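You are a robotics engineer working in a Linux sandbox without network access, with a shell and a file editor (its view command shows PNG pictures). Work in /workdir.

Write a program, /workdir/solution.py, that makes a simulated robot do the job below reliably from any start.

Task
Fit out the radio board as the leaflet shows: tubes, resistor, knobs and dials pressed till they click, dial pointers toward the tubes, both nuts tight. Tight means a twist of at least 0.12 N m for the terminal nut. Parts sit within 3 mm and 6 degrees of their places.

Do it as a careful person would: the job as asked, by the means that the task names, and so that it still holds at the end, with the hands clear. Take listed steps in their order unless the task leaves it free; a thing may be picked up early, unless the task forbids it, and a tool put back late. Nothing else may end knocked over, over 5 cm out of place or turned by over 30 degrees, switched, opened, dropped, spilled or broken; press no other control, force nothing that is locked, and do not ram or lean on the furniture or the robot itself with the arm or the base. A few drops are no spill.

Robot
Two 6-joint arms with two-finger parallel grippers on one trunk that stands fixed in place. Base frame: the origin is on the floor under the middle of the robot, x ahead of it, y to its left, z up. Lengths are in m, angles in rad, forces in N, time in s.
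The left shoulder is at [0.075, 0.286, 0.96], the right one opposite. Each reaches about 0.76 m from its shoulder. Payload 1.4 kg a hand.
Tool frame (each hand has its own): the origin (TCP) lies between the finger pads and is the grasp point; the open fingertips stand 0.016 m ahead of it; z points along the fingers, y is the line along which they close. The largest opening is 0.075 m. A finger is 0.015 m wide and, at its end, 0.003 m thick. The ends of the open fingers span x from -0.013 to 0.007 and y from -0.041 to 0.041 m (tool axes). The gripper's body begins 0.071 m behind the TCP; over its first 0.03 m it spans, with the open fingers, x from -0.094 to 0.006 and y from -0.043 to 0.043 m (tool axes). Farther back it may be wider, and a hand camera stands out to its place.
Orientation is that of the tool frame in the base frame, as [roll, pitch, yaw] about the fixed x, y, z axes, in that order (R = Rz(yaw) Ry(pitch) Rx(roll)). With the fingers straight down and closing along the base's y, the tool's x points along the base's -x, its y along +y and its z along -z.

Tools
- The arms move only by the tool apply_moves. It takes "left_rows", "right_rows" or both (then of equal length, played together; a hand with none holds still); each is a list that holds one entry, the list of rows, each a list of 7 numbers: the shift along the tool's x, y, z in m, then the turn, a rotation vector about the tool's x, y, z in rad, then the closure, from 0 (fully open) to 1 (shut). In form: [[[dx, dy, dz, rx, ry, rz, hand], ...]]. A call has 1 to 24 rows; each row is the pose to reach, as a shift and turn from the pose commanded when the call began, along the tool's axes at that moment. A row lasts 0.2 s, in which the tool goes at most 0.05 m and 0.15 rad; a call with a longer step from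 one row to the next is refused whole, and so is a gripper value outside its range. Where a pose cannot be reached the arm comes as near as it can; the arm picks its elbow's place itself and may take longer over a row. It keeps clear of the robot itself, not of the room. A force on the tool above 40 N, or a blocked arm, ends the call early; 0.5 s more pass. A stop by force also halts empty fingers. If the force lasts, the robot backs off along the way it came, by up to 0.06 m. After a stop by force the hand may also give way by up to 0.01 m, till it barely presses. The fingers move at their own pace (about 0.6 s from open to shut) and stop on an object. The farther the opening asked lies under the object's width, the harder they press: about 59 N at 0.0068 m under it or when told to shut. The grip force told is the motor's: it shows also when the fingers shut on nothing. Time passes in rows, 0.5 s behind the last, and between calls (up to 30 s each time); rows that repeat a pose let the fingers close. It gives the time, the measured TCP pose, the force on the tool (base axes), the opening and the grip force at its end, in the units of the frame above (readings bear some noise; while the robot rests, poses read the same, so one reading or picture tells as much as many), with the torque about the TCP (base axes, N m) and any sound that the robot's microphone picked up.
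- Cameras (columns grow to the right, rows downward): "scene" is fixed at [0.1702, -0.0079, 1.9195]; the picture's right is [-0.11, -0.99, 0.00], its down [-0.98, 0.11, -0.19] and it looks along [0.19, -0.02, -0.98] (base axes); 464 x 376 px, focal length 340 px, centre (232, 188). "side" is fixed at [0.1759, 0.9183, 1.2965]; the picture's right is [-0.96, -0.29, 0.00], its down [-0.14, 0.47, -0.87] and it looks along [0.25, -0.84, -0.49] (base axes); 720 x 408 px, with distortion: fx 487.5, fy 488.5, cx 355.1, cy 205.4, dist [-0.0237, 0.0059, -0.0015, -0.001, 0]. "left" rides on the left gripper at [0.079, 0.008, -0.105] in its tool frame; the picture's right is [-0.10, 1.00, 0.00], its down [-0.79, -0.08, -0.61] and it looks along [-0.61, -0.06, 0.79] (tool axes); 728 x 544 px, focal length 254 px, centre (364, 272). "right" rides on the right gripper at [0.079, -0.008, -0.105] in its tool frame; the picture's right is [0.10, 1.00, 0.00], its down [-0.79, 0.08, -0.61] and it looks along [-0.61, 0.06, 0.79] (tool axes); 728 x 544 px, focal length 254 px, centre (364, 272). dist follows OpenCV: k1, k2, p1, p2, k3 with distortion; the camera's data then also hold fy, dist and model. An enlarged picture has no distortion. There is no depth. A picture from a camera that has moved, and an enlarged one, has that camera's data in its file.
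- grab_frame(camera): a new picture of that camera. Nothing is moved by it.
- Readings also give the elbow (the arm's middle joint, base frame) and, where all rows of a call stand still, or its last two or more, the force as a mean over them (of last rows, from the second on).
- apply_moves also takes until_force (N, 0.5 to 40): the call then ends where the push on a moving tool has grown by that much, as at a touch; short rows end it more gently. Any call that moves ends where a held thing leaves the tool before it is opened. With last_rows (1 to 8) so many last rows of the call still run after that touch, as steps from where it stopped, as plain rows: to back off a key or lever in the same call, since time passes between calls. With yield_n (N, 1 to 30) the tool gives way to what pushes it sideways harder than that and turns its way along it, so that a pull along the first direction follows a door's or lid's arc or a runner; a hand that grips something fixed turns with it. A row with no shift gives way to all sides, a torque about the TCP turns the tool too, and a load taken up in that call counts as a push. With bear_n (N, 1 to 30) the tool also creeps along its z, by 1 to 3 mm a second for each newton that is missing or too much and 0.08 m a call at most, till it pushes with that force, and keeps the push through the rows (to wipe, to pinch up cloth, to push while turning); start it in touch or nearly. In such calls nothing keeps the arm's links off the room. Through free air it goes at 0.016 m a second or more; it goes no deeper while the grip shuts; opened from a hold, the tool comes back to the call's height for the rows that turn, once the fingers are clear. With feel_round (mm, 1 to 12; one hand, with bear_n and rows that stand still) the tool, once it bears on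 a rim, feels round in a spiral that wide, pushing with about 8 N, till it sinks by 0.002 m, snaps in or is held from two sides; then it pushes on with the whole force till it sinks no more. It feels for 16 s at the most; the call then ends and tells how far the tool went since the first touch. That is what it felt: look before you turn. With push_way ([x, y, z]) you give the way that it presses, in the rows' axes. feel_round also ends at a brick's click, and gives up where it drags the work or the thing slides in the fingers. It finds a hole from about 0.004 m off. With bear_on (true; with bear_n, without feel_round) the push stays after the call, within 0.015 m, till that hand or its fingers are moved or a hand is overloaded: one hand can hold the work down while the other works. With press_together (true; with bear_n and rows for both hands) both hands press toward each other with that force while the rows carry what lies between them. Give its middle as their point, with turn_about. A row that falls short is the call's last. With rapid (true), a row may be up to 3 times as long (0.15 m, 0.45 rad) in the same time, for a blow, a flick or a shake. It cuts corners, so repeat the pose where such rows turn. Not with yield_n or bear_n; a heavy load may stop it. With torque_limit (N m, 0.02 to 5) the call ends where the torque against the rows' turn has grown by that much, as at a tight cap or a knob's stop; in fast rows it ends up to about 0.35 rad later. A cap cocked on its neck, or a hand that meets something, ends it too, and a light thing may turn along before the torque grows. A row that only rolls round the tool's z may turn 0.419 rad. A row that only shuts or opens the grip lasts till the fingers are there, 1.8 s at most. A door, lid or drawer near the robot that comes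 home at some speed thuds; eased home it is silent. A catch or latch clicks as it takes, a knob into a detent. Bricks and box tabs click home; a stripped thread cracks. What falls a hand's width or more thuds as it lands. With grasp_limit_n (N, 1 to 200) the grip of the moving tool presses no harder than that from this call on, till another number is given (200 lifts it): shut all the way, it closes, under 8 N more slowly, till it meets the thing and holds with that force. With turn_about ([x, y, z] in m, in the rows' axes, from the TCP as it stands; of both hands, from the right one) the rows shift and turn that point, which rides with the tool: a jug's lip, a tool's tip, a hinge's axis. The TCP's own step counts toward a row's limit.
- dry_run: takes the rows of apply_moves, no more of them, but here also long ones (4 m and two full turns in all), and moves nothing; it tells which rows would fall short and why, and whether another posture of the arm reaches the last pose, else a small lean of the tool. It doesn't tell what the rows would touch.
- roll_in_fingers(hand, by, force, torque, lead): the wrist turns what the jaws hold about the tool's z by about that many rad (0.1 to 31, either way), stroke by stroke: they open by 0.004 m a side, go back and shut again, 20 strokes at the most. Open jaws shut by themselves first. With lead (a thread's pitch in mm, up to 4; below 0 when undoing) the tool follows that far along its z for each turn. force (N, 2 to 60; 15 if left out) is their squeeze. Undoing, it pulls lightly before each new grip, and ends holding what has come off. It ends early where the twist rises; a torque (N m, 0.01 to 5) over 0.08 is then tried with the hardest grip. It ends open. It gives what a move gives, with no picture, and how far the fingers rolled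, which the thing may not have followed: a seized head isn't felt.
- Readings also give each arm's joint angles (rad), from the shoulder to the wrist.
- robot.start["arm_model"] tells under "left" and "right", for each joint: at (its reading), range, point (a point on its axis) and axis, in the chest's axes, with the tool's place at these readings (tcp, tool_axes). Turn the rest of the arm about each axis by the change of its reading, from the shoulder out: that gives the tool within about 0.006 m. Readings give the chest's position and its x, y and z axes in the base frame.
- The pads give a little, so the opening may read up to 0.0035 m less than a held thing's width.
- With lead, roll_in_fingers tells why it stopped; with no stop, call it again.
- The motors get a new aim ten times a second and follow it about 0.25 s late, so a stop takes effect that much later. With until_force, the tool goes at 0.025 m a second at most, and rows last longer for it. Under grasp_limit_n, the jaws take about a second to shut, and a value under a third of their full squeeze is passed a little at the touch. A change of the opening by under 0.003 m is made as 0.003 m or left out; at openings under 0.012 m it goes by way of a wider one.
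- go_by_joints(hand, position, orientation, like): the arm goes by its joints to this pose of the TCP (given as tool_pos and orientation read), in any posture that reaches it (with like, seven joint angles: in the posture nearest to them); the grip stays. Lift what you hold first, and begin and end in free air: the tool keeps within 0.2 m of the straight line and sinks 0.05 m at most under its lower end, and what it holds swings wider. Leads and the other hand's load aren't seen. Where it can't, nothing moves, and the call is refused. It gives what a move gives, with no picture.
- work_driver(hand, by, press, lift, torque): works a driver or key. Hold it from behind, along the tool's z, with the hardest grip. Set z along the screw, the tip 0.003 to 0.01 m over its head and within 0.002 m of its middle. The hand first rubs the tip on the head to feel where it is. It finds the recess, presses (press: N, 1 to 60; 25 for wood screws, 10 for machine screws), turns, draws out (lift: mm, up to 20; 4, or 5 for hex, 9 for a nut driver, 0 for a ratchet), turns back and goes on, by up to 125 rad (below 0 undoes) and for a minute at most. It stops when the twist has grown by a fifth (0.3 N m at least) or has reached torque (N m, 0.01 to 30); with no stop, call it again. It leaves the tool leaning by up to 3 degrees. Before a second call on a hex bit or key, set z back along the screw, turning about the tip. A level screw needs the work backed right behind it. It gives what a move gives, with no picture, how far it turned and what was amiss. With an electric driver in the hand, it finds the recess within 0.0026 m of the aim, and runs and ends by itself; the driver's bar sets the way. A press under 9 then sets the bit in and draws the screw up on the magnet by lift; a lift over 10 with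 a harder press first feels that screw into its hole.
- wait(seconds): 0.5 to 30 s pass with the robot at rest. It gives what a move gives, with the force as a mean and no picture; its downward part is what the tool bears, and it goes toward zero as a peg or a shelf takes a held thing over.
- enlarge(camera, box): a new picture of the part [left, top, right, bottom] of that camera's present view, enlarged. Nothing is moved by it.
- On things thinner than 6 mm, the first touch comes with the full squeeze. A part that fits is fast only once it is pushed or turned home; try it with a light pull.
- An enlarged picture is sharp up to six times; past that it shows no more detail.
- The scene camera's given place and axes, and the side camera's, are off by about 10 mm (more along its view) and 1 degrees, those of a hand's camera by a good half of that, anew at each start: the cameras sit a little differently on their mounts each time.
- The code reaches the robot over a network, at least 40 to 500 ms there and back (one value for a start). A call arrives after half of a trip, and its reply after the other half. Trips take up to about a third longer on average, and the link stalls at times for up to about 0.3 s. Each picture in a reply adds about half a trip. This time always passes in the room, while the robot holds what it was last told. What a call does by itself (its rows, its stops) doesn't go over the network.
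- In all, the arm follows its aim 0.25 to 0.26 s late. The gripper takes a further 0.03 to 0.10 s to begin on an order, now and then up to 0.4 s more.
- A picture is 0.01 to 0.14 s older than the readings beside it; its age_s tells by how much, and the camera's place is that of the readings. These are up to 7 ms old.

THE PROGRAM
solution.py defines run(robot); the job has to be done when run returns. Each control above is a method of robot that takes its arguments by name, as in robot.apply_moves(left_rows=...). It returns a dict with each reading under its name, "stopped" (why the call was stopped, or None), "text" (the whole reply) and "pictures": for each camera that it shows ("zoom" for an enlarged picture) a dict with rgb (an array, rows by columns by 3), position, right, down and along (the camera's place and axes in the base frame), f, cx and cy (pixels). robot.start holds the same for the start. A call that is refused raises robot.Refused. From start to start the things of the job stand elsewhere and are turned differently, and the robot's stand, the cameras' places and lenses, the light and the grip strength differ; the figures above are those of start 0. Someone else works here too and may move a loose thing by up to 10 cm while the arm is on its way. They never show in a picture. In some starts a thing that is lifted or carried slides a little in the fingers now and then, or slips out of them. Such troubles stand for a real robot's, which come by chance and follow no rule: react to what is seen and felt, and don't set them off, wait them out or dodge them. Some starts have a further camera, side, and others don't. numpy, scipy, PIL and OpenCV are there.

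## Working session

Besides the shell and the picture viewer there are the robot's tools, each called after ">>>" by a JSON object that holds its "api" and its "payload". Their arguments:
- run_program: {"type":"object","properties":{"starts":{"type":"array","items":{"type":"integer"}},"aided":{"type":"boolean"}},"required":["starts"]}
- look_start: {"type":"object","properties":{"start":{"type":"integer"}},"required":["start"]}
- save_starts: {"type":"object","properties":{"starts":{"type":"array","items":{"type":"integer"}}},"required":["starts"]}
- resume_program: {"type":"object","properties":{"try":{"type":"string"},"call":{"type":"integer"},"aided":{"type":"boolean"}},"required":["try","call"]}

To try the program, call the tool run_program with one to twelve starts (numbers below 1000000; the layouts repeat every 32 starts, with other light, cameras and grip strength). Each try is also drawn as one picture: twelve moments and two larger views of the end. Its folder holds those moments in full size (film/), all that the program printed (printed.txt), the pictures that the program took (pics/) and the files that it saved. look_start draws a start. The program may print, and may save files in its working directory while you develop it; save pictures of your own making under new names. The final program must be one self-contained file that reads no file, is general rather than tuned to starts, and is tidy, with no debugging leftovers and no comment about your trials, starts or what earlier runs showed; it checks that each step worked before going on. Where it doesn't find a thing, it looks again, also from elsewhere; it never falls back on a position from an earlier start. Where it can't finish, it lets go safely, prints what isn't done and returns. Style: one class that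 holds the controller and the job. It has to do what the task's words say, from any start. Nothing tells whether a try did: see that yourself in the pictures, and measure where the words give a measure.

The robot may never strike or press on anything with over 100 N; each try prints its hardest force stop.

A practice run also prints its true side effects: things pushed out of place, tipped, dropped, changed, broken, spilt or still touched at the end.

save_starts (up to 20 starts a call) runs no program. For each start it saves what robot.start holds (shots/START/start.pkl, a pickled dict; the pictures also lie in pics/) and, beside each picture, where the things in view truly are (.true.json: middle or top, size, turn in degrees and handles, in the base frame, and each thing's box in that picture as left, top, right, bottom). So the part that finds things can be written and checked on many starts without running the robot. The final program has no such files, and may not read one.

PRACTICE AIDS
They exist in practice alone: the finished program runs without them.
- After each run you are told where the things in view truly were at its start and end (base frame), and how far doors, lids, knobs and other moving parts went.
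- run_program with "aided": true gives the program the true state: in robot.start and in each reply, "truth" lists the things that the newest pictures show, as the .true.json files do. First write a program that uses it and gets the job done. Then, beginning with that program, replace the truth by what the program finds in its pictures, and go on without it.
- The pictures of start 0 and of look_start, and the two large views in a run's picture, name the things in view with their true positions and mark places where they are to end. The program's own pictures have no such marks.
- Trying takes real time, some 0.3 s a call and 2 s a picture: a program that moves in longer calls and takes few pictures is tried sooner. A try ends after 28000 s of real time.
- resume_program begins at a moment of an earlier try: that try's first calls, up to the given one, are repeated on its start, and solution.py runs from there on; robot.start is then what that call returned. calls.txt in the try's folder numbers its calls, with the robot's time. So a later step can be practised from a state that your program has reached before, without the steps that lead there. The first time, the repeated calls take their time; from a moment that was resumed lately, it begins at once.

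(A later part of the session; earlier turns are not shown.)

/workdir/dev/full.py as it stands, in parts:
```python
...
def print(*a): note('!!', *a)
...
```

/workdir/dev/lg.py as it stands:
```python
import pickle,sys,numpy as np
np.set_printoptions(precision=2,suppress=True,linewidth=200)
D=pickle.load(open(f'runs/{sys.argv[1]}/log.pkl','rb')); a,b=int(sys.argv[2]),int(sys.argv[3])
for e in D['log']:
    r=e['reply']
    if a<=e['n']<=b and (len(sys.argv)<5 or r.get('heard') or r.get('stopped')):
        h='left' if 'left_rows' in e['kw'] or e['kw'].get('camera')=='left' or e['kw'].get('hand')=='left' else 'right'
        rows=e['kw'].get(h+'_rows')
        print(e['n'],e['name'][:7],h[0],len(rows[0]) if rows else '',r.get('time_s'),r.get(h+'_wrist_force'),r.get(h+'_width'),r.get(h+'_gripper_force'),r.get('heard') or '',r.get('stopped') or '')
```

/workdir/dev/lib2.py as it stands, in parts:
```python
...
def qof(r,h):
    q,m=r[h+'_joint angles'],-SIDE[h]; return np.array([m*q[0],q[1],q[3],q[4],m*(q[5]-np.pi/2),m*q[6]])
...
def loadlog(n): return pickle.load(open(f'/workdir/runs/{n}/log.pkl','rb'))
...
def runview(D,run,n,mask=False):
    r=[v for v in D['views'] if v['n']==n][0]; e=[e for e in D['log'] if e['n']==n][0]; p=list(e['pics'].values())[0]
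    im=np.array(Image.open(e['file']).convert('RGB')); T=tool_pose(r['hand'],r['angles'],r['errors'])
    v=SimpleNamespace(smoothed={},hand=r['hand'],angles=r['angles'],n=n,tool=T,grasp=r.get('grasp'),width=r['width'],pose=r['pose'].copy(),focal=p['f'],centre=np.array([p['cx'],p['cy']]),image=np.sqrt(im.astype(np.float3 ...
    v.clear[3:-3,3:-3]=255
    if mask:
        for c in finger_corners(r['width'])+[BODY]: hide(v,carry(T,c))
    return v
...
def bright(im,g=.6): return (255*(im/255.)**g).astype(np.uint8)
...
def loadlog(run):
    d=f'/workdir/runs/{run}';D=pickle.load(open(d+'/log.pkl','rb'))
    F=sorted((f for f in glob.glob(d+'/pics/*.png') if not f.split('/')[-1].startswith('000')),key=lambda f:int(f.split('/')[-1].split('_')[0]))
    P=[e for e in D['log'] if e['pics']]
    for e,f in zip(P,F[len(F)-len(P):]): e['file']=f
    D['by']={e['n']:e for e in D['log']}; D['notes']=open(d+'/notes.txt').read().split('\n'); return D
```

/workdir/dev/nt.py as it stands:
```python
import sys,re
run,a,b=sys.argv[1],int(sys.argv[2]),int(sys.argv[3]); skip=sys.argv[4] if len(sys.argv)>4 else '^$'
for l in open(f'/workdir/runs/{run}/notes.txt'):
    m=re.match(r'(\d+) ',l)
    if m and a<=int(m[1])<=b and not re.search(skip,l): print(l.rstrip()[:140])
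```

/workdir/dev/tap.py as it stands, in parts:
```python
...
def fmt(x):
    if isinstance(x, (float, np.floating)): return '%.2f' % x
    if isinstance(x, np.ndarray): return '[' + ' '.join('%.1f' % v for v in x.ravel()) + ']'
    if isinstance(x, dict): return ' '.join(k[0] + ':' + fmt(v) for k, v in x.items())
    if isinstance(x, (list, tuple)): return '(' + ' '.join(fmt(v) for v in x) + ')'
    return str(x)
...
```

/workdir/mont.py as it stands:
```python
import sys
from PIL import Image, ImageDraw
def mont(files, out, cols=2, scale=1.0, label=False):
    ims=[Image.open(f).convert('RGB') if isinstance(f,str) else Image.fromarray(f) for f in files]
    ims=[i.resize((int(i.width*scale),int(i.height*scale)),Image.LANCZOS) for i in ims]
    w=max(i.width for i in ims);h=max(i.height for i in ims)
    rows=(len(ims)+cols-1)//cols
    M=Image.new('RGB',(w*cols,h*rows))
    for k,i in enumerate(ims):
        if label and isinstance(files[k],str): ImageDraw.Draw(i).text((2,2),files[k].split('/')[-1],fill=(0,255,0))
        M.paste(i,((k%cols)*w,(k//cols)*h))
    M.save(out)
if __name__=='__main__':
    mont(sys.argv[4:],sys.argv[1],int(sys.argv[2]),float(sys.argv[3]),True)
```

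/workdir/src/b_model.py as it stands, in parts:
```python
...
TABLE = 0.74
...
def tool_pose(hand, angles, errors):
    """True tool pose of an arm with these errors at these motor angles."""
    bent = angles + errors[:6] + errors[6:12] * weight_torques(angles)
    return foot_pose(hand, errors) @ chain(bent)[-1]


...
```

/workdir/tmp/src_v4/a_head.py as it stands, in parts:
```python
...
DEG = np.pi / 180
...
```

View /workdir/tmp/m.png

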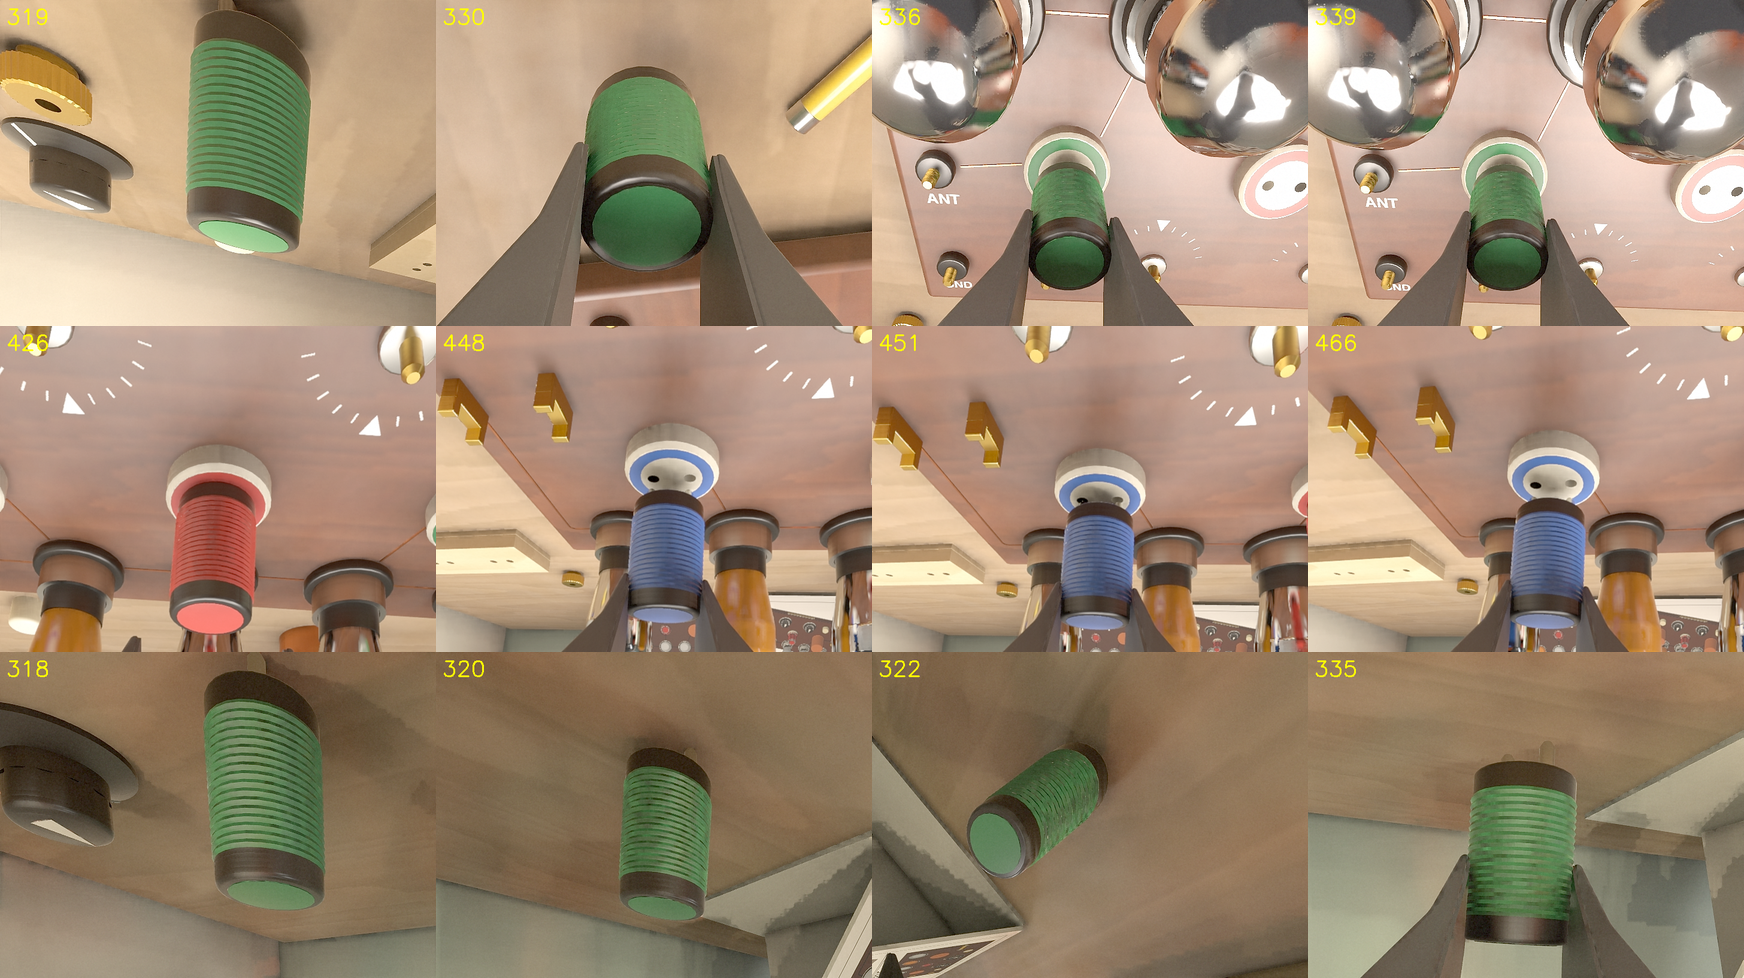

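```bash
cd /workdir && python dev/nt.py 027_start16 715 900 'board|see|held|align' | cut -c1-110; python dev/nt.py 027_start16 1100 1150 'board|see|held|align' | cut -c1-110; python dev/nt.py 027_start5 612 660 'board|see|held|align|stroke ' | cut -c1-110; cat > dev/vw.py <<'E'
exec(open('/workdir/dev/lib2.py').read())
ims=[]; cols,sc=int(sys.argv[1]),float(sys.argv[2])
for a in sys.argv[3:]:
    run,ns=a.split(':'); D=loadlog(run)
    for n in map(int,ns.split(',')):
        n=min((v['n'] for v in D['views']),key=lambda k:abs(k-n))
        v=runview(D,run,n); im=bright(v.rgb,.7); cv2.putText(im,run[9:]+':'+str(n),(10,40),0,1.2,(255,255,0),2); ims.append(im)
mont(ims,'/workdir/tmp/m.png',cols,sc)
E
python dev/vw.py 4 .5 027_start16:731,742,760,794,830,1100 027_start5:625,636 027_start3:572,578,582 027_start13:616
```

```text
716 == 12 nut t 1355.50 cpu 75.76
719 examine right (0.86) inf [0.8 -2.0 0.1]
719 plan l:(0 99.00) r:(1488 0.85) direct (inf left)
719 detour (2.83 right) 1.02
719 grasp right lean 35 to -85 cam 35 tilt 0
729  near [-1.6 -0.4 -0.1]
730 gripped 21.50
732 destination 1.54
740 found nut ([410.6 -216.1 746.5])
742 examine right (0.77) inf [-1.5 -0.8 -0.1]
742 plan l:(0 99.00) r:(1777 0.88) direct (inf left)
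742 detour (2.94 right) 1.03
742 grasp right lean 37 to 1 cam 37 tilt -0
749  near [-1.0 0.2 0.5]
750 gripped 21.80
752 destination 1.46
761 examine right (0.76) inf [-2.9 -2.0 -0.1]
761 plan l:(1924 0.81) r:(1384 0.82) direct (0.95 left)
761 grasp left lean 28 to -92 cam 28 tilt 0
771  near [0.9 0.2 0.5]
772 gripped 21.50
774 destination 0.12
774 insert lean 28 to -105 cam 28 tilt 0
781  probe [-1.4 -0.1 0.0] (-0.90 1.30 1.00) (None None)
786 seated [0.1 0.4 -1.9 0.1 0.2 -0.0] 0.39
786 strokes left 12 lean 6 to -129 cam -6 tilt 0
791 seated [0.1 -0.2 -1.4 -0.1 -0.1 -0.0] 0.48
798 sight left (0.41 396.19)
799 strokes left 12 lean 17 to -122 cam -17 tilt 0
803 seated [-0.2 -0.4 -0.7 -0.0 -0.1 -0.0] 0.49
806 seated [-0.5 -0.4 -2.7 -0.1 0.2 0.0] 0.58
808  stroke 0 2.71 0.10 0 0.02
812  stroke 1 2.94 0.04 0 0.02
816  stroke 2 3.17 0.06 0 0.02
820  stroke 3 3.39 0.09 0 0.02
823 seated [-0.7 0.8 -0.7 -0.1 0.1 0.0] 0.60
825  stroke 4 4.33 0.05 0 0.02
829  stroke 5 4.56 0.10 0 0.02
833  stroke 6 4.78 0.08 0 0.02
839   twist -0.05 None
840   twist -0.08 None
840  stroke 7 5.01 0.11 0 0.02
843 seated [-0.6 0.4 -0.2 0.0 0.4 -0.0] 0.65
847   twist -0.03 None
848   twist -0.08 None
848  stroke 8 5.40 0.10 0 0.02
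854   twist -0.04 None
855   twist -0.02 None
855  stroke 9 5.63 0.06 0 0.02
861   twist -0.04 None
862   twist -0.08 None
862  stroke 10 5.85 0.08 0 0.02
868   twist -0.04 None
869   twist -0.06 None
869  stroke 11 6.08 0.08 0 0.02
872 seated [-0.6 0.3 0.5 0.0 0.5 -0.0] 0.65
876   twist -0.03 None
877   twist -0.07 None
877  stroke 12 5.86 0.07 0 0.02
883   twist -0.06 None
884   twist -0.10 None
884  stroke 13 6.09 0.08 0 0.02
890   twist -0.03 None
891   twist -0.10 None
891  stroke 14 6.32 0.07 0 0.02
897   twist -0.01 None
898   twist -0.09 None
898  stroke 15 6.55 0.02 0 0.02
1100   twist 0.00 None
1101   twist -0.02 None
1101  stroke 45 5.79 0.07 0 0.02
1107   twist -0.05 None
1108   twist -0.05 None
1108  stroke 46 6.02 0.04 0 0.02
1114   twist -0.06 None
1115   twist -0.02 None
1115  stroke 47 6.25 0.09 0 0.02
1118 seated [-1.1 0.8 1.5 -0.1 0.3 0.0] 0.59
1122   twist -0.06 None
1123   twist 0.00 None
1123  stroke 48 4.98 0.05 0 0.02
1129   twist -0.04 None
1130   twist 0.01 None
1130  stroke 49 5.21 0.06 0 0.02
1136   twist -0.13 None
1137   twist -0.02 None
1137  stroke 50 5.44 -0.04 0 0.02
1139 !! nut: it does not get tight
1140 strokes left 12 lean 17 to -122 cam -17 tilt 0
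1144 seated [-0.4 0.9 -3.8 -0.2 0.1 0.0] 0.71
1147 seated [-0.9 0.7 0.9 -0.0 0.2 0.0] 0.62
1149  stroke 0 4.75 0.08 0 0.02
614 == 11 nut t 856.30 cpu 96.62
616 examine right (0.91) inf [-0.1 -1.2 0.0]
616 plan l:(0 99.00) r:(1988 0.78) direct (0.96 right)
616 grasp right lean 8 to 71 cam -8 tilt 0
623  near [0.9 1.7 -0.1]
624 gripped 21.60
626 destination 0.06
626 insert lean 8 to 125 cam -8 tilt 0
634 found nut ([330.9 -387.0 746.5])
636 examine right (0.87) inf [0.7 -0.0 -0.1]
636 plan l:(0 99.00) r:(2007 0.82) direct (1.10 right)
636 grasp right lean 8 to 94 cam -8 tilt -0
643  near [-0.8 1.6 -0.4]
644 gripped 21.60
646 destination 0.06
646 insert lean 8 to 125 cam -8 tilt -0
653  probe [-0.1 0.8 -0.2] (-1.20 -0.20 2.10) (None None)
658 seated [-0.8 -0.1 -1.5 0.3 -0.2 0.0] 0.75
658 strokes right 18 lean 6 to -38 cam 6 tilt 0Traceback (most recent call last):
  File "/workdir/dev/vw.py", line 1, in <module>
    exec(open('/workdir/dev/lib2.py').read())
    ~~~~^^^^^^^^^^^^^^^^^^^^^^^^^^^^^^^^^^^^^
  File "<string>", line 2, in <module>
  File "<string>", line 12, in <module>
    from ._optimize import *
    from scipy.linalg import cholesky, issymmetric, LinAlgError
    from ._cythonized_array_utils import *
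  File "scipy/linalg/_cythonized_array_utils.pyx", line 11, in init scipy.linalg._cythonized_array_utils
    from scipy._lib._array_api import (Array, array_namespace, is_lazy_array,
                                       is_numpy, is_marray, xp_result_device,
                                       xp_size, xp_result_type)
    from scipy._lib.array_api_compat import (
    ...<11 lines>...
    )
    from numpy import *  # noqa: F403  # pyright: ignore[reportWildcardImportFromLibrary]
    ^^^^^^^^^^^^^^^^^^^
  File "<frozen importlib._bootstrap>", line 1418, in _handle_fromlist
  File "<frozen importlib._bootstrap>", line 1420, in _handle_fromlist
    import numpy.testing as testing
    from ._private import extbuild
    import pathlib
    from ._local import *
    import ntpath
  File "<frozen importlib._bootstrap>", line 1360, in _find_and_load
  File "<frozen importlib._bootstrap>", line 1331, in _find_and_load_unlocked
  File "<frozen importlib._bootstrap>", line 935, in _load_unlocked
  File "<frozen importlib._bootstrap>", line 1176, in exec_module
  File "<frozen ntpath>", line 172, in <module>
  File "/workdir/dev/nt.py", line 2, in <module>
    run,a,b=sys.argv[1],int(sys.argv[2]),int(sys.argv[3]); skip=sys.argv[4] if len(sys.argv)>4 else '^$'
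                        ~~~^^^^^^^^^^^^^
ValueError: invalid literal for int() with base 10: '.5'
```

View /workdir/tmp/m.png

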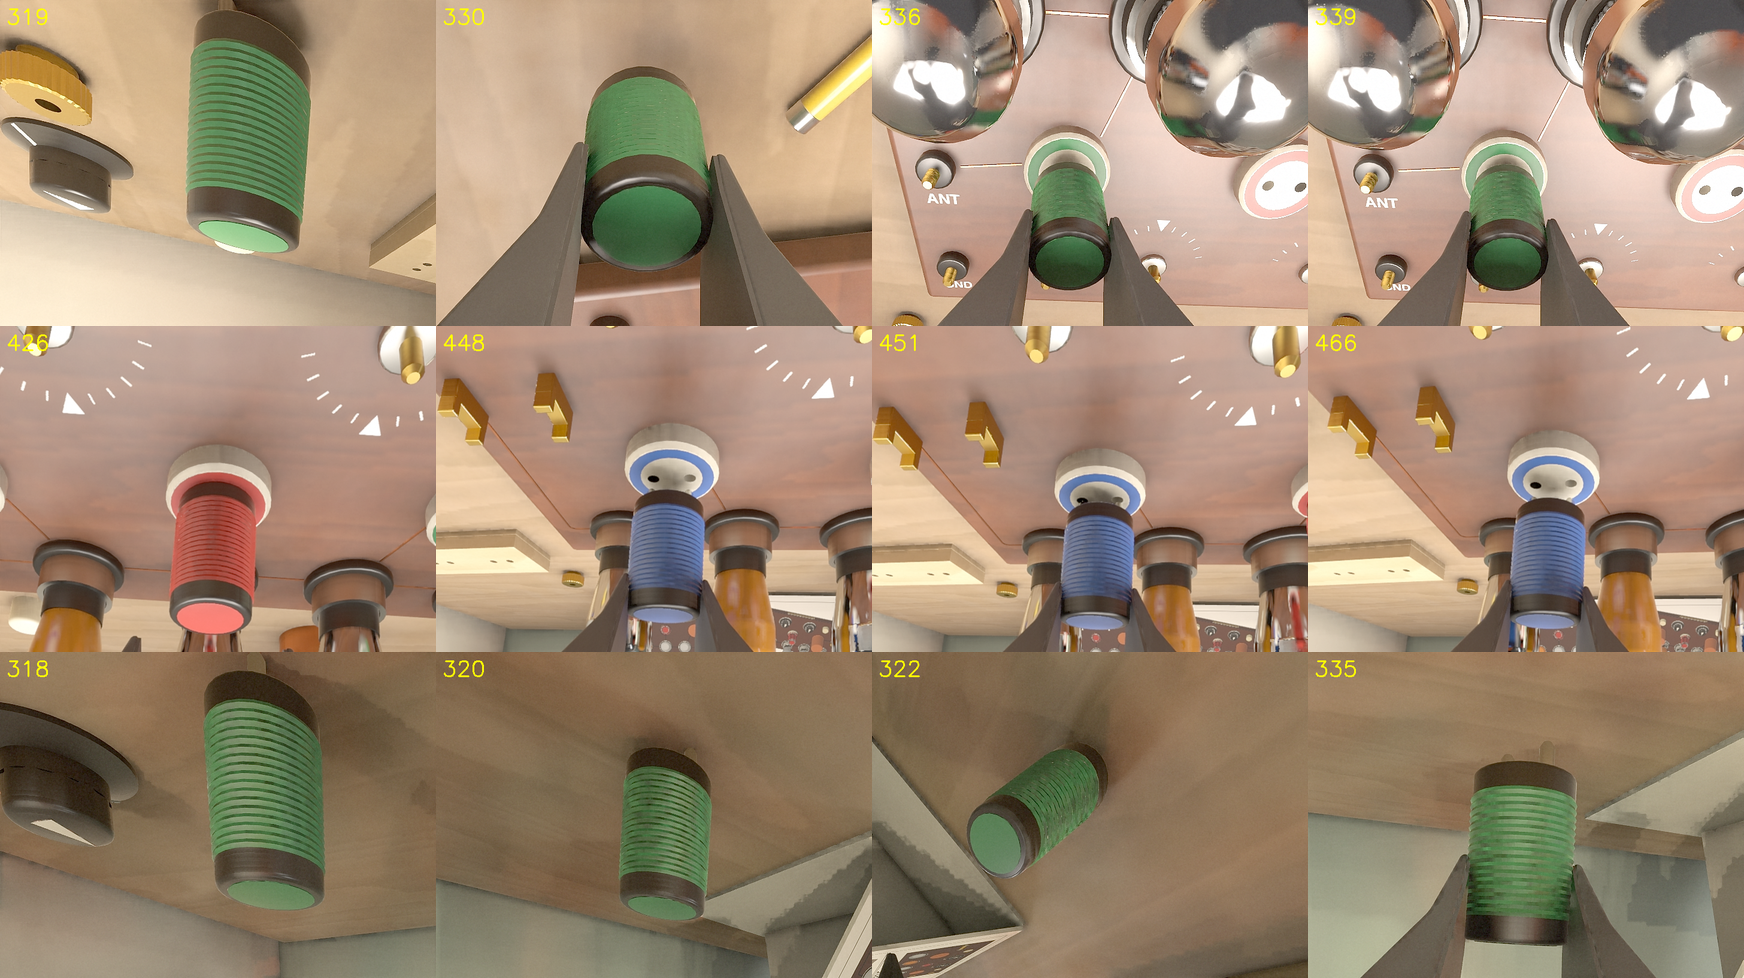

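```bash
cd /workdir && mv dev/nt.py dev/nts.py && python dev/vw.py 4 .5 027_start16:731,742,760,794,830,1100 027_start5:625,636 027_start3:572,578,582 027_start13:616
```

```text
(no output)
```

View /workdir/tmp/m.png

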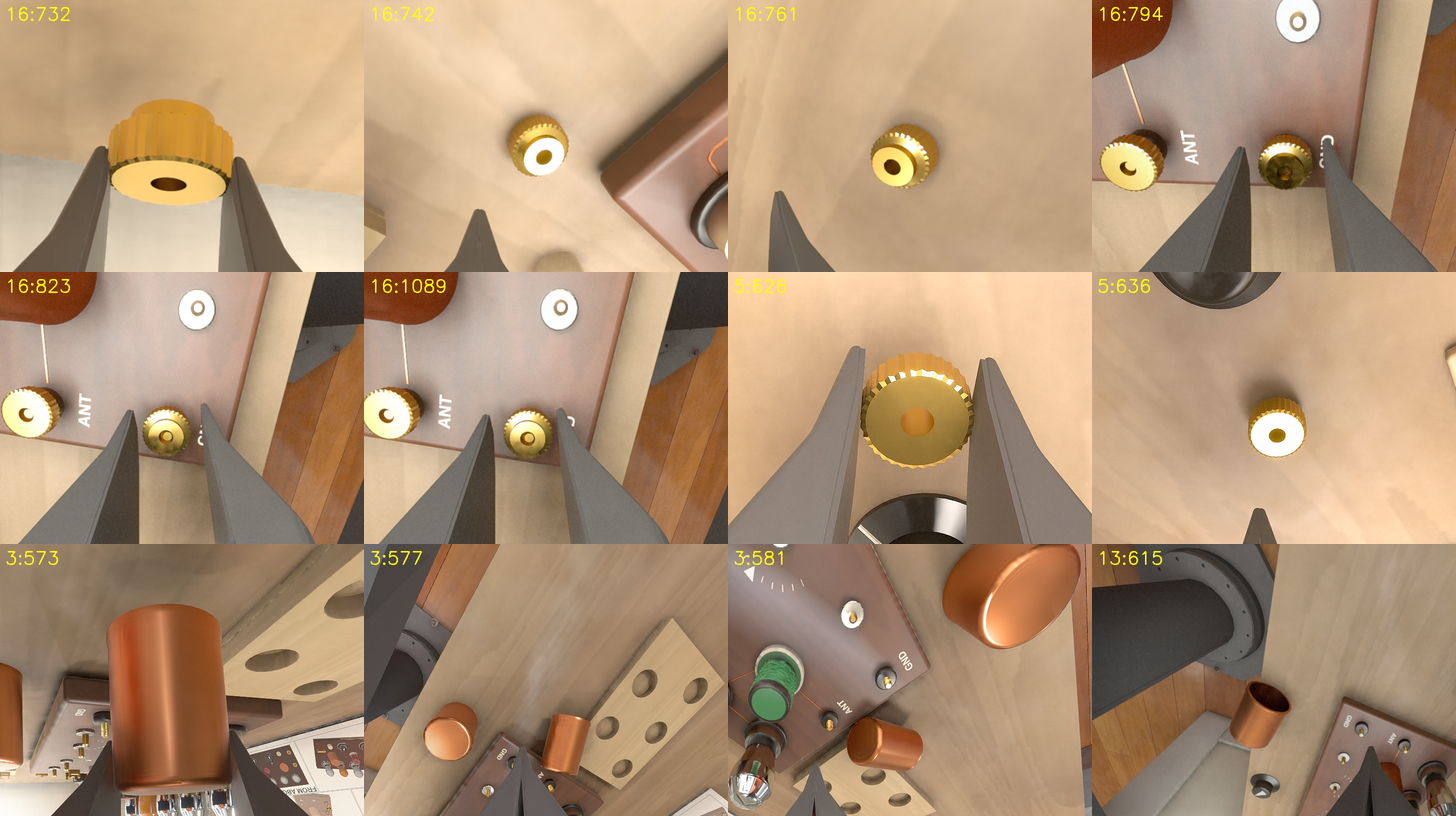

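```bash
cd /workdir && n(){ echo "--- $1"; python dev/nts.py 027_start$1 $2 $3 "${4:-^$}" | cut -c1-120; }; n 11 1322 1380 'board|held'; n 11 155 166 'board|held|see'; n 11 836 846; n 11 985 1000; n 8 70 79; n 8 130 141; n 8 336 346; n 8 405 415; n 8 912 960; python dev/lg.py 027_start11 1338 1343
```

```text
--- 11
1324 == 16 dial t 2525.60 cpu 175.34
1326 examine right (0.07) inf [-0.4 5.4 -0.0]
1333 found dial ([692.9 -374.1 751.9])
1335 examine right (0.97) 22.28 [4.1 0.7 -0.5]
1335 plan l:(0 99.00) r:(1630 0.35) direct (0.99 right)
1335 grasp right lean 44 to 38 cam 44 tilt 0
1339   see [0.1 -0.8 0.6 -0.1 0.1 -0.1] 0.86
1341   see [5.3 -0.1 -0.3 -0.1 0.2 -0.8] 0.85
1342 !! dial: stopped in row 3 (right hand): the force on the tool passed its limit at 40 N (the readings are from after
1346 examine right (0.92) 21.69 [4.2 5.0 1.2]
1346 plan l:(0 99.00) r:(1665 0.28) direct (1.14 right)
1346 grasp right lean 39 to 20 cam 39 tilt -0
1349   see [-11.6 0.1 -0.4 0.1 0.0 0.1] 0.88
1351   see [1.3 2.3 -1.5 -0.0 0.2 0.1] 0.85
1353   see [3.4 -1.0 -0.1 -0.1 -0.0 0.8] 0.87
1355   see [3.6 -3.0 1.2 -0.1 -0.1 0.4] 0.87
1356  near [-5.2 -3.0 2.7]
1357 !! dial: stopped in row 1 (right hand): the force on the tool passed its limit at 40 N (the readings are from after
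1362 examine right (0.93) 21.95 [-7.3 8.8 -0.6]
1362 plan l:(0 99.00) r:(1739 0.36) direct (0.81 right)
1362 grasp right lean 36 to 18 cam 36 tilt -0
1365   see [0.7 -4.7 -0.2 0.1 0.1 -0.8] 0.90
1367   see [6.8 0.6 0.9 -0.1 0.0 0.0] 0.84
1368 !! dial: stopped in row 3 (right hand): the force on the tool passed its limit at 40 N (the readings are from after
1372 examine right (0.91) 22.53 [-1.8 3.1 0.8]
1372 plan l:(0 99.00) r:(1711 0.25) direct (0.94 right)
1372 grasp right lean 39 to 20 cam 39 tilt -0
1375   see [-4.1 -2.1 -0.6 0.1 0.0 -0.1] 0.87
1377   see [3.8 1.4 -0.7 -0.1 0.1 -0.1] 0.87
1379   see [4.1 -1.4 1.9 -0.0 -0.0 2.3] 0.28
1379 !! dial: it is no longer where it was
--- 11
161  near [1.4 -1.0 1.0]
165 !! resistor: no grasp reaches it
165 shut in resistor
--- 11
837   see [0.2 -0.1 0.4 -0.0 0.1 0.0] 0.87
838  near [-1.7 -2.0 0.8]
839 gripped 8.80
841   held [0.2 0.4 0.3 0.2 0.1 -0.0] (0.75 0.75) 0
841 destination 1.48
841 insert lean 20 to 15 cam 5 tilt -19
845   held [0.3 0.3 0.3 -0.1 -0.0 -0.0] (0.74 0.74) 0
845   board [2.4 1.8 0.1 0.0 -0.0 -0.0] 0.64 25.04
845  align [-6.5 1.0 -7.4] [0.5 -0.4 0.0]
845 !! resistor: the way leads out of reach
846 destination 3.96
--- 11
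986   held [-0.1 0.5 -0.9 0.0 0.1 -0.0] (0.80 0.83) 0
986   board [-1.2 1.5 -1.1 0.1 -0.2 -0.3] 0.84 27.60
986  probe [0.0 0.8 0.2] (-2.30 -0.20 2.80) (None None)
991   board [-0.7 1.2 0.3 -0.0 -0.0 -0.3] 0.77 56.67
991 seated [-0.0 -0.7 -0.9 0.1 0.4 -0.0] 0.77
991 strokes right 17 lean 6 to -37 cam 6 tilt 0
995   board [0.3 0.6 -0.0 -0.0 -0.0 -0.1] 0.20 2.02
995   board [0.0 -0.0 0.0 0.0 0.0 -0.0] 0.10 1.03
995 !! nut: the board does not show where it was
999 sight left (0.42 443.76)
1000 strokes right 17 lean 6 to -38 cam 6 tilt 0
--- 8
71 examine left (0.93) 0.59 [-0.5 0.9 1.1]
74 examine right (0.76) 1.59 [5.2 11.1 1.0]
74 plan l:(1051 0.37) r:(0 99.00) direct (inf)
74 detour (inf left) 0.81
74 drag 9.49 left lean 50 to -20 cam 0 tilt -50 [-64.1 76.3 0.0]
78   see [-2.3 -2.6 -0.3 0.0 -0.1 0.7] 0.27
78 !! red coil: it is no longer where it was
78 == 0 silvered tube t 179.70 cpu 44.07
--- 8
131 examine left (0.49 0.72) inf [0.9 -5.0 0.3]
131 plan l:(887 2.33) r:(0 99.00) direct (2.47 left)
131 grasp left lean 44 to 14 cam 42 tilt -10
134   see [-1.1 6.0 1.8 4.7 0.0 -0.0] 0.55
136   see [0.0 5.2 -2.2 5.9 -0.1 0.0] 0.65
138   see [1.4 3.8 1.3 3.4 -0.0 0.0] 0.62
140   see [-1.2 -2.5 -2.3 -2.4 -0.1 -0.0] 0.72
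140 !! silvered tube: the way leads out of reach
--- 8
338 examine right (0.93) 2.88 [-2.6 0.7 -0.7]
338 plan l:(659 1.45) r:(0 99.00) direct (1.60 left)
338 grasp left lean 55 to -65 cam 55 tilt 0
342   see [1.8 -0.0 -0.4 0.1 0.2 -3.3] 0.85
344   see [0.7 -0.9 -0.2 0.1 0.1 -1.0] 0.83
344 !! red coil: the way leads out of reach
--- 8
407 examine right (0.93) 4.45 [-1.7 -0.1 1.9]
407 plan l:(0 99.00) r:(2037 0.05) direct (0.14 right)
407 grasp right lean 49 to -17 cam 49 tilt -0
410   see [0.2 2.8 0.0 -0.0 0.0 -1.5] 0.89
412   see [0.4 -3.0 0.4 -0.0 -0.0 -0.1] 0.88
414   see [2.3 4.2 -1.3 -0.0 0.1 1.0] 0.31
414 !! blue coil: it is no longer where it was
--- 8
912 == 15 dial t 1588.50 cpu 108.71
914 examine right (0.96) 21.27 [1.6 -0.3 -0.2]
914 plan l:(0 99.00) r:(496 1.84) direct (1.95 right)
914 grasp right lean 46 to 59 cam 46 tilt -0
917   see [-1.9 -0.0 0.9 -0.1 -0.2 2.2] 0.94
919   see [0.3 -0.6 -3.2 -0.2 -0.2 -0.0] 0.87
921   see [0.9 2.9 -0.6 0.1 0.0 0.2] 0.34
921 !! dial: the way leads out of reach
925 examine right (0.75) 20.45 [-5.9 1.2 3.2]
925 plan l:(0 99.00) r:(1 2.97) direct (3.04 right)
925 grasp right lean 47 to 65 cam 47 tilt 0
928   see [-0.0 -4.1 0.4 0.0 -0.2 0.4] 0.90
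930   see [-0.2 1.6 -0.4 -0.0 -0.2 1.0] 0.86
932   see [0.5 -3.2 -0.9 -0.1 -0.0 -0.6] 0.29
932 !! dial: it is no longer where it was
935 examine right (0.93) 20.78 [-5.4 -0.5 -0.2]
935 plan l:(0 99.00) r:(0 99.00) direct (inf left)
935 detour (inf left) 0.41
935 drag 10.64 right lean 61 to 67 cam 0 tilt 61 [-6.2 -76.4 0.0]
938   see [2.9 2.2 -0.4 -0.0 -0.1 0.5] 0.95
940   see [2.4 -0.2 -0.1 0.0 0.0 -0.3] 0.25
940 !! dial: it is no longer where it was
942 examine right (0.94) 20.79 [-1.6 2.7 0.1]
942 plan l:(0 99.00) r:(0 99.00) direct (inf left)
942 detour (inf left) 0.40
942 drag 11.00 right lean 64 to 68 cam 0 tilt 64 [-12.1 -65.0 0.0]
945   see [2.9 1.4 -0.5 0.0 -0.2 0.9] 0.96
947   see [-0.1 4.4 0.9 0.0 -0.1 1.7] 0.29
947 !! dial: it is no longer where it was
949 examine right (0.94) 20.70 [-2.3 3.1 0.1]
949 plan l:(0 99.00) r:(0 99.00) direct (inf left)
949 detour (inf left) 0.42
949 drag 11.75 right lean 66 to 64 cam 0 tilt 66 [9.0 -78.3 0.0]
952   see [3.2 0.9 -0.3 -0.0 -0.2 0.7] 0.85
954   see [-2.6 -0.4 -0.2 -0.1 0.0 0.1] 0.83
956   see [-0.5 1.0 -0.0 0.0 0.1 0.5] 0.63
958   see [1.1 0.6 -0.1 0.0 0.1 -0.6] 0.65
958  near [-0.1 0.6 -0.1]
1338 apply_m r 1 2560.6 [-5.8, 1.4, 0.3] 0.0414 0.0  
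1339 enlarge r  None None None None  
1340 apply_m r 4 2563.0 [-7.3, 1.8, 0.4] 0.0414 0.1  
1341 enlarge r  None None None None  
1342 apply_m r 3 2565.7 [-12.3, 1.8, -1.5] 0.0414 0.2  stopped in row 3 (right hand): the force on the tool passed its limit at 40 N (the readings are from after the stop); the commanded pose is now the measured one
1343 go_by_j r  2566.9 [10.1, -2.3, -0.5] 0.0414 0.2  
```

```bash
cd /workdir && cat > tmp/b3.py <<'E'
exec(open('dev/lib2.py').read())
for run,a,b in (('027_start11',1336,1380),('027_start8',914,948),('027_start8',407,415)):
    D=loadlog(run)
    for e in D['log']:
        if a<=e['n']<=b and e['name']=='apply_moves':
            r=e['reply']; h='right' if 'right_rows' in e['kw'] else 'left'; q=qof(r,h)
            nv=[v for v in D['views'] if v['n']==e['n']+1]
            s=''
            if nv:
                v=nv[0]; T=tool_pose(h,v['angles'],v['errors']); G=tool_pose(h,v['target'],v['errors']); s=f"tool {fmt((T[:3,3]-(0,0,TABLE))*1e3)} off {fmt((T-G)[:3,3]*1e3)} dq {fmt((v['angles']-v['target'])/DEG)}"
            print(e['n'],len(e['kw'][h+'_rows'][0]),q.round(2),r[h+'_wrist_force'],s,(r['stopped'] or '')[:14])
E
python tmp/b3.py; python dev/vw.py 4 .5 027_start11:1341,1355,1379,995 027_start8:919,921,940,414
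```

```text
1336 1 [-0.2   1.11  0.88  0.8   0.17  1.62] [2.5, -0.3, 0.7]  
1337 24 [-0.25  1.17  0.84  0.48 -0.54 -0.74] [-15.8, 5.2, 0.4]  
1338 1 [-0.25  1.17  0.83  0.48 -0.55 -0.78] [-5.8, 1.4, 0.3] tool [666.2 -398.1 54.9] off [0.2 -0.9 0.4] dq [-0.0 -0.2 0.3 -0.2 0.3 -0.1] 
1340 4 [-0.22  1.28  0.71  0.48 -0.54 -0.74] [-7.3, 1.8, 0.4] tool [680.5 -385.7 31.0] off [-2.4 -0.7 -2.8] dq [-0.1 -0.7 2.1 -1.3 -0.1 -0.1] 
1342 3 [-0.21  1.33  0.61  0.47 -0.53 -0.73] [-12.3, 1.8, -1.5]  stopped in row
1344 4 [-0.24  1.21  0.79  0.46 -0.55 -0.76] [4.2, 0.3, -1.5]  
1345 11 [-0.02  1.22  0.62  0.91 -0.05 -1.44] [-1.9, -1.0, -0.3] tool [647.9 -353.7 62.4] off [-4.0 0.6 -11.0] dq [0.1 1.0 0.3 0.1 0.1 0.2] 
1347 1 [-0.02  1.22  0.63  0.91 -0.05 -1.44] [10.1, 0.0, -0.1]  
1348 11 [-0.16  1.13  0.9   0.39 -0.28 -0.44] [9.6, -1.1, -1.1] tool [671.2 -378.8 53.8] off [-3.7 0.2 -6.9] dq [-0.1 0.1 1.0 -0.4 -0.0 -0.1] 
1350 4 [-0.15  1.19  0.85  0.36 -0.28 -0.44] [-12.9, 2.0, 2.0] tool [682.5 -376.0 37.5] off [1.0 -0.1 0.5] dq [-0.0 -0.3 0.7 -0.9 -0.1 -0.0] 
1352 3 [-0.14  1.26  0.76  0.39 -0.27 -0.44] [-12.3, 1.4, 1.0] tool [688.2 -370.1 21.8] off [-2.9 0.1 -2.0] dq [0.0 -0.8 2.1 -1.0 0.2 -0.3] 
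1354 1 [-0.14  1.3   0.68  0.42 -0.27 -0.44] [7.7, -2.6, -0.9] tool [692.5 -371.3 23.7] off [-2.2 -1.1 0.0] dq [-0.1 -0.9 1.9 -0.8 0.2 -0.2] 
1356 1 [-0.14  1.33  0.59  0.45 -0.28 -0.45] [-15.4, 2.3, 3.4]  
1357 1 [-0.14  1.35  0.61  0.46 -0.28 -0.45] [14.4, -2.7, -3.1]  stopped in row
1359 1 [-0.14  1.33  0.63  0.44 -0.29 -0.45] [-4.7, 1.1, 0.6]  
1360 4 [-0.16  1.19  0.83  0.42 -0.29 -0.47] [11.9, -1.7, -1.4]  
1361 12 [-0.    0.97  1.09  0.42 -0.16 -1.39] [5.6, 0.4, 0.3] tool [671.6 -328.1 86.8] off [-2.3 -0.3 -3.3] dq [-0.0 -0.1 0.8 -0.3 0.0 -0.2] 
1363 1 [-0.    0.97  1.09  0.42 -0.16 -1.39] [-0.7, 0.3, -0.1]  
1364 11 [-0.14  1.1   0.92  0.41 -0.24 -0.42] [0.1, 0.4, 1.2] tool [667.8 -370.8 62.0] off [1.3 0.5 2.2] dq [0.1 -0.4 0.5 -0.7 0.2 -0.1] 
1366 4 [-0.13  1.25  0.73  0.45 -0.23 -0.4 ] [-4.9, 0.1, 0.0] tool [683.1 -369.4 32.3] off [-2.3 0.5 -3.3] dq [0.0 -0.4 1.6 -0.9 0.0 -0.2] 
1368 3 [-0.12  1.3   0.6   0.46 -0.22 -0.4 ] [-12.7, 1.9, -1.4]  stopped in row
1370 4 [-0.14  1.15  0.83  0.41 -0.23 -0.4 ] [13.9, -1.7, -0.8]  
1371 5 [-0.02  1.09  0.79  0.39 -0.04 -0.75] [-11.2, 0.3, -1.7] tool [716.0 -349.7 122.4] off [0.4 -0.3 2.2] dq [-0.0 -0.4 0.4 -0.4 -0.1 -0.1] 
1373 1 [-0.02  1.09  0.79  0.39 -0.04 -0.75] [-1.2, 0.0, -0.3]  
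1374 5 [-0.14  1.12  0.92  0.39 -0.28 -0.44] [-5.6, 1.1, 0.8] tool [670.1 -370.0 52.1] off [-1.4 2.0 -8.9] dq [0.2 1.2 -0.7 0.4 0.1 -0.0] 
1376 4 [-0.14  1.22  0.79  0.4  -0.28 -0.44] [-9.5, 0.8, 1.5] tool [686.3 -368.5 36.9] off [0.6 0.2 -0.2] dq [-0.0 0.2 -0.4 0.2 -0.1 -0.1] 
1378 3 [-0.13  1.3   0.62  0.43 -0.27 -0.43] [-14.3, 0.8, 2.8] tool [701.4 -364.7 35.2] off [3.6 -1.7 10.6] dq [-0.1 -1.2 0.5 -0.6 -0.3 -0.2] 
1380 4 [-0.14  1.18  0.84  0.41 -0.27 -0.44] [13.3, -1.9, -1.6]  
915 1 [ 0.36  0.7   1.59  0.   -0.26 -1.39] [5.8, 1.7, -0.9]  
916 15 [ 0.21  1.17  0.88  0.54 -0.54 -0.58] [9.8, 1.9, -1.3] tool [639.7 -104.2 56.2] off [1.1 -0.1 2.0] dq [-0.0 0.1 -0.7 0.6 0.0 -0.0] 
918 4 [ 0.24  1.36  0.59  0.66 -0.55 -0.59] [3.9, 0.6, 1.1] tool [651.4 -84.5 36.0] off [1.6 -0.5 1.8] dq [-0.1 1.2 -2.9 2.0 -0.1 -0.1] 
920 3 [ 0.26  1.46  0.45  0.73 -0.54 -0.58] [1.3, -0.1, 0.7] tool [653.1 -76.2 18.9] off [-1.4 -1.3 -1.6] dq [-0.1 0.8 -1.6 1.4 -0.2 -0.3] 
922 4 [ 0.23  1.26  0.73  0.54 -0.54 -0.6 ] [7.5, 1.6, -1.5]  
923 24 [0.33 1.22 0.54 0.8  0.27 1.38] [-6.7, -2.4, -0.3]  
924 1 [0.34 1.22 0.54 0.8  0.28 1.42] [12.9, 3.3, -1.1] tool [680.6 -82.0 124.5] off [-1.3 0.3 -3.8] dq [0.0 0.1 0.5 -0.2 -0.1 -0.2] 
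926 1 [0.33 1.22 0.54 0.8  0.28 1.42] [-0.5, -0.6, -0.6]  
927 24 [ 0.2   1.2   0.83  0.63 -0.62 -0.68] [5.6, -0.4, 0.5] tool [634.1 -106.3 55.3] off [-3.1 -0.4 -2.7] dq [0.1 0.0 0.3 0.6 0.1 -0.3] 
929 4 [ 0.23  1.3   0.7   0.64 -0.61 -0.65] [-4.9, -0.3, 3.2] tool [640.2 -85.9 36.8] off [-2.4 0.4 -1.1] dq [0.1 0.3 -0.6 1.1 -0.1 0.2] 
931 3 [ 0.25  1.4   0.52  0.72 -0.6  -0.65] [0.2, -0.3, 0.3] tool [648.7 -74.8 32.8] off [-0.2 1.2 5.5] dq [0.1 -1.3 1.5 -0.6 0.1 0.1] 
933 4 [ 0.21  1.27  0.75  0.63 -0.61 -0.69] [9.6, 2.6, -3.1]  
934 21 [0.26 1.07 0.85 0.67 0.03 1.25] [-10.7, -1.4, -0.4] tool [652.8 -95.3 116.1] off [-0.2 0.4 -0.4] dq [0.0 -0.1 0.4 -0.4 -0.1 -0.0] 
936 1 [0.26 1.07 0.84 0.68 0.03 1.25] [-0.1, -0.8, -0.3]  
937 10 [ 0.08  1.32  0.82  0.36 -0.87  0.9 ] [7.2, 0.5, -0.5] tool [634.4 -100.2 67.9] off [0.6 -1.0 0.0] dq [-0.1 0.2 -0.5 0.5 0.1 -0.0] 
939 4 [ 0.12  1.5   0.55  0.47 -0.86  0.93] [-6.9, -0.5, 1.3] tool [644.5 -79.7 49.5] off [-2.0 -1.8 -3.5] dq [-0.2 0.7 -0.8 1.2 -0.3 -0.1] 
941 11 [0.32 1.08 0.68 0.96 0.15 1.17] [-12.2, -4.3, -1.5] tool [618.9 -88.9 131.5] off [-2.4 -1.7 -2.7] dq [-0.1 -0.5 1.4 -0.5 -0.2 -0.1] 
943 1 [0.32 1.08 0.68 0.96 0.14 1.17] [1.0, 0.0, -1.3]  
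944 11 [ 0.07  1.34  0.84  0.28 -0.93  0.92] [-6.4, -0.1, 3.3] tool [633.3 -101.2 65.2] off [-0.9 0.3 0.2] dq [0.0 -0.2 0.5 -0.3 -0.1 0.1] 
946 4 [ 0.1   1.52  0.55  0.38 -0.92  0.95] [-6.9, -0.2, 2.3] tool [646.9 -80.6 51.5] off [1.1 -1.5 -0.0] dq [-0.2 0.5 -0.8 0.3 -0.2 0.1] 
948 12 [ 0.19  1.02  1.17  0.35 -0.03  1.52] [-2.7, -1.1, 0.5] tool [657.3 -128.8 76.2] off [-5.4 -0.8 -9.6] dq [-0.0 0.1 1.8 -1.1 -0.3 -0.1] 
408 1 [ 0.01  0.87  1.47 -0.09 -0.37 -0.61] [-2.0, -0.1, 1.8]  
409 11 [0.09 1.02 1.13 0.24 0.3  0.32] [-1.4, 0.0, 1.4] tool [684.2 -278.3 83.3] off [2.2 6.0 2.1] dq [0.6 0.3 -1.0 0.5 0.3 0.1] 
411 4 [0.08 1.17 0.91 0.32 0.31 0.34] [8.1, -0.9, -1.6] tool [705.5 -281.8 64.3] off [2.2 5.6 2.9] dq [0.5 0.4 -1.5 1.0 0.3 0.4] 
413 3 [0.07 1.24 0.81 0.35 0.31 0.33] [-4.3, 0.0, 1.0] tool [715.7 -287.3 55.1] off [0.8 6.6 3.2] dq [0.6 -0.2 -0.3 0.2 0.4 0.4] 
415 4 [0.08 1.1  1.02 0.28 0.32 0.34] [14.4, 1.4, -2.6]  
```

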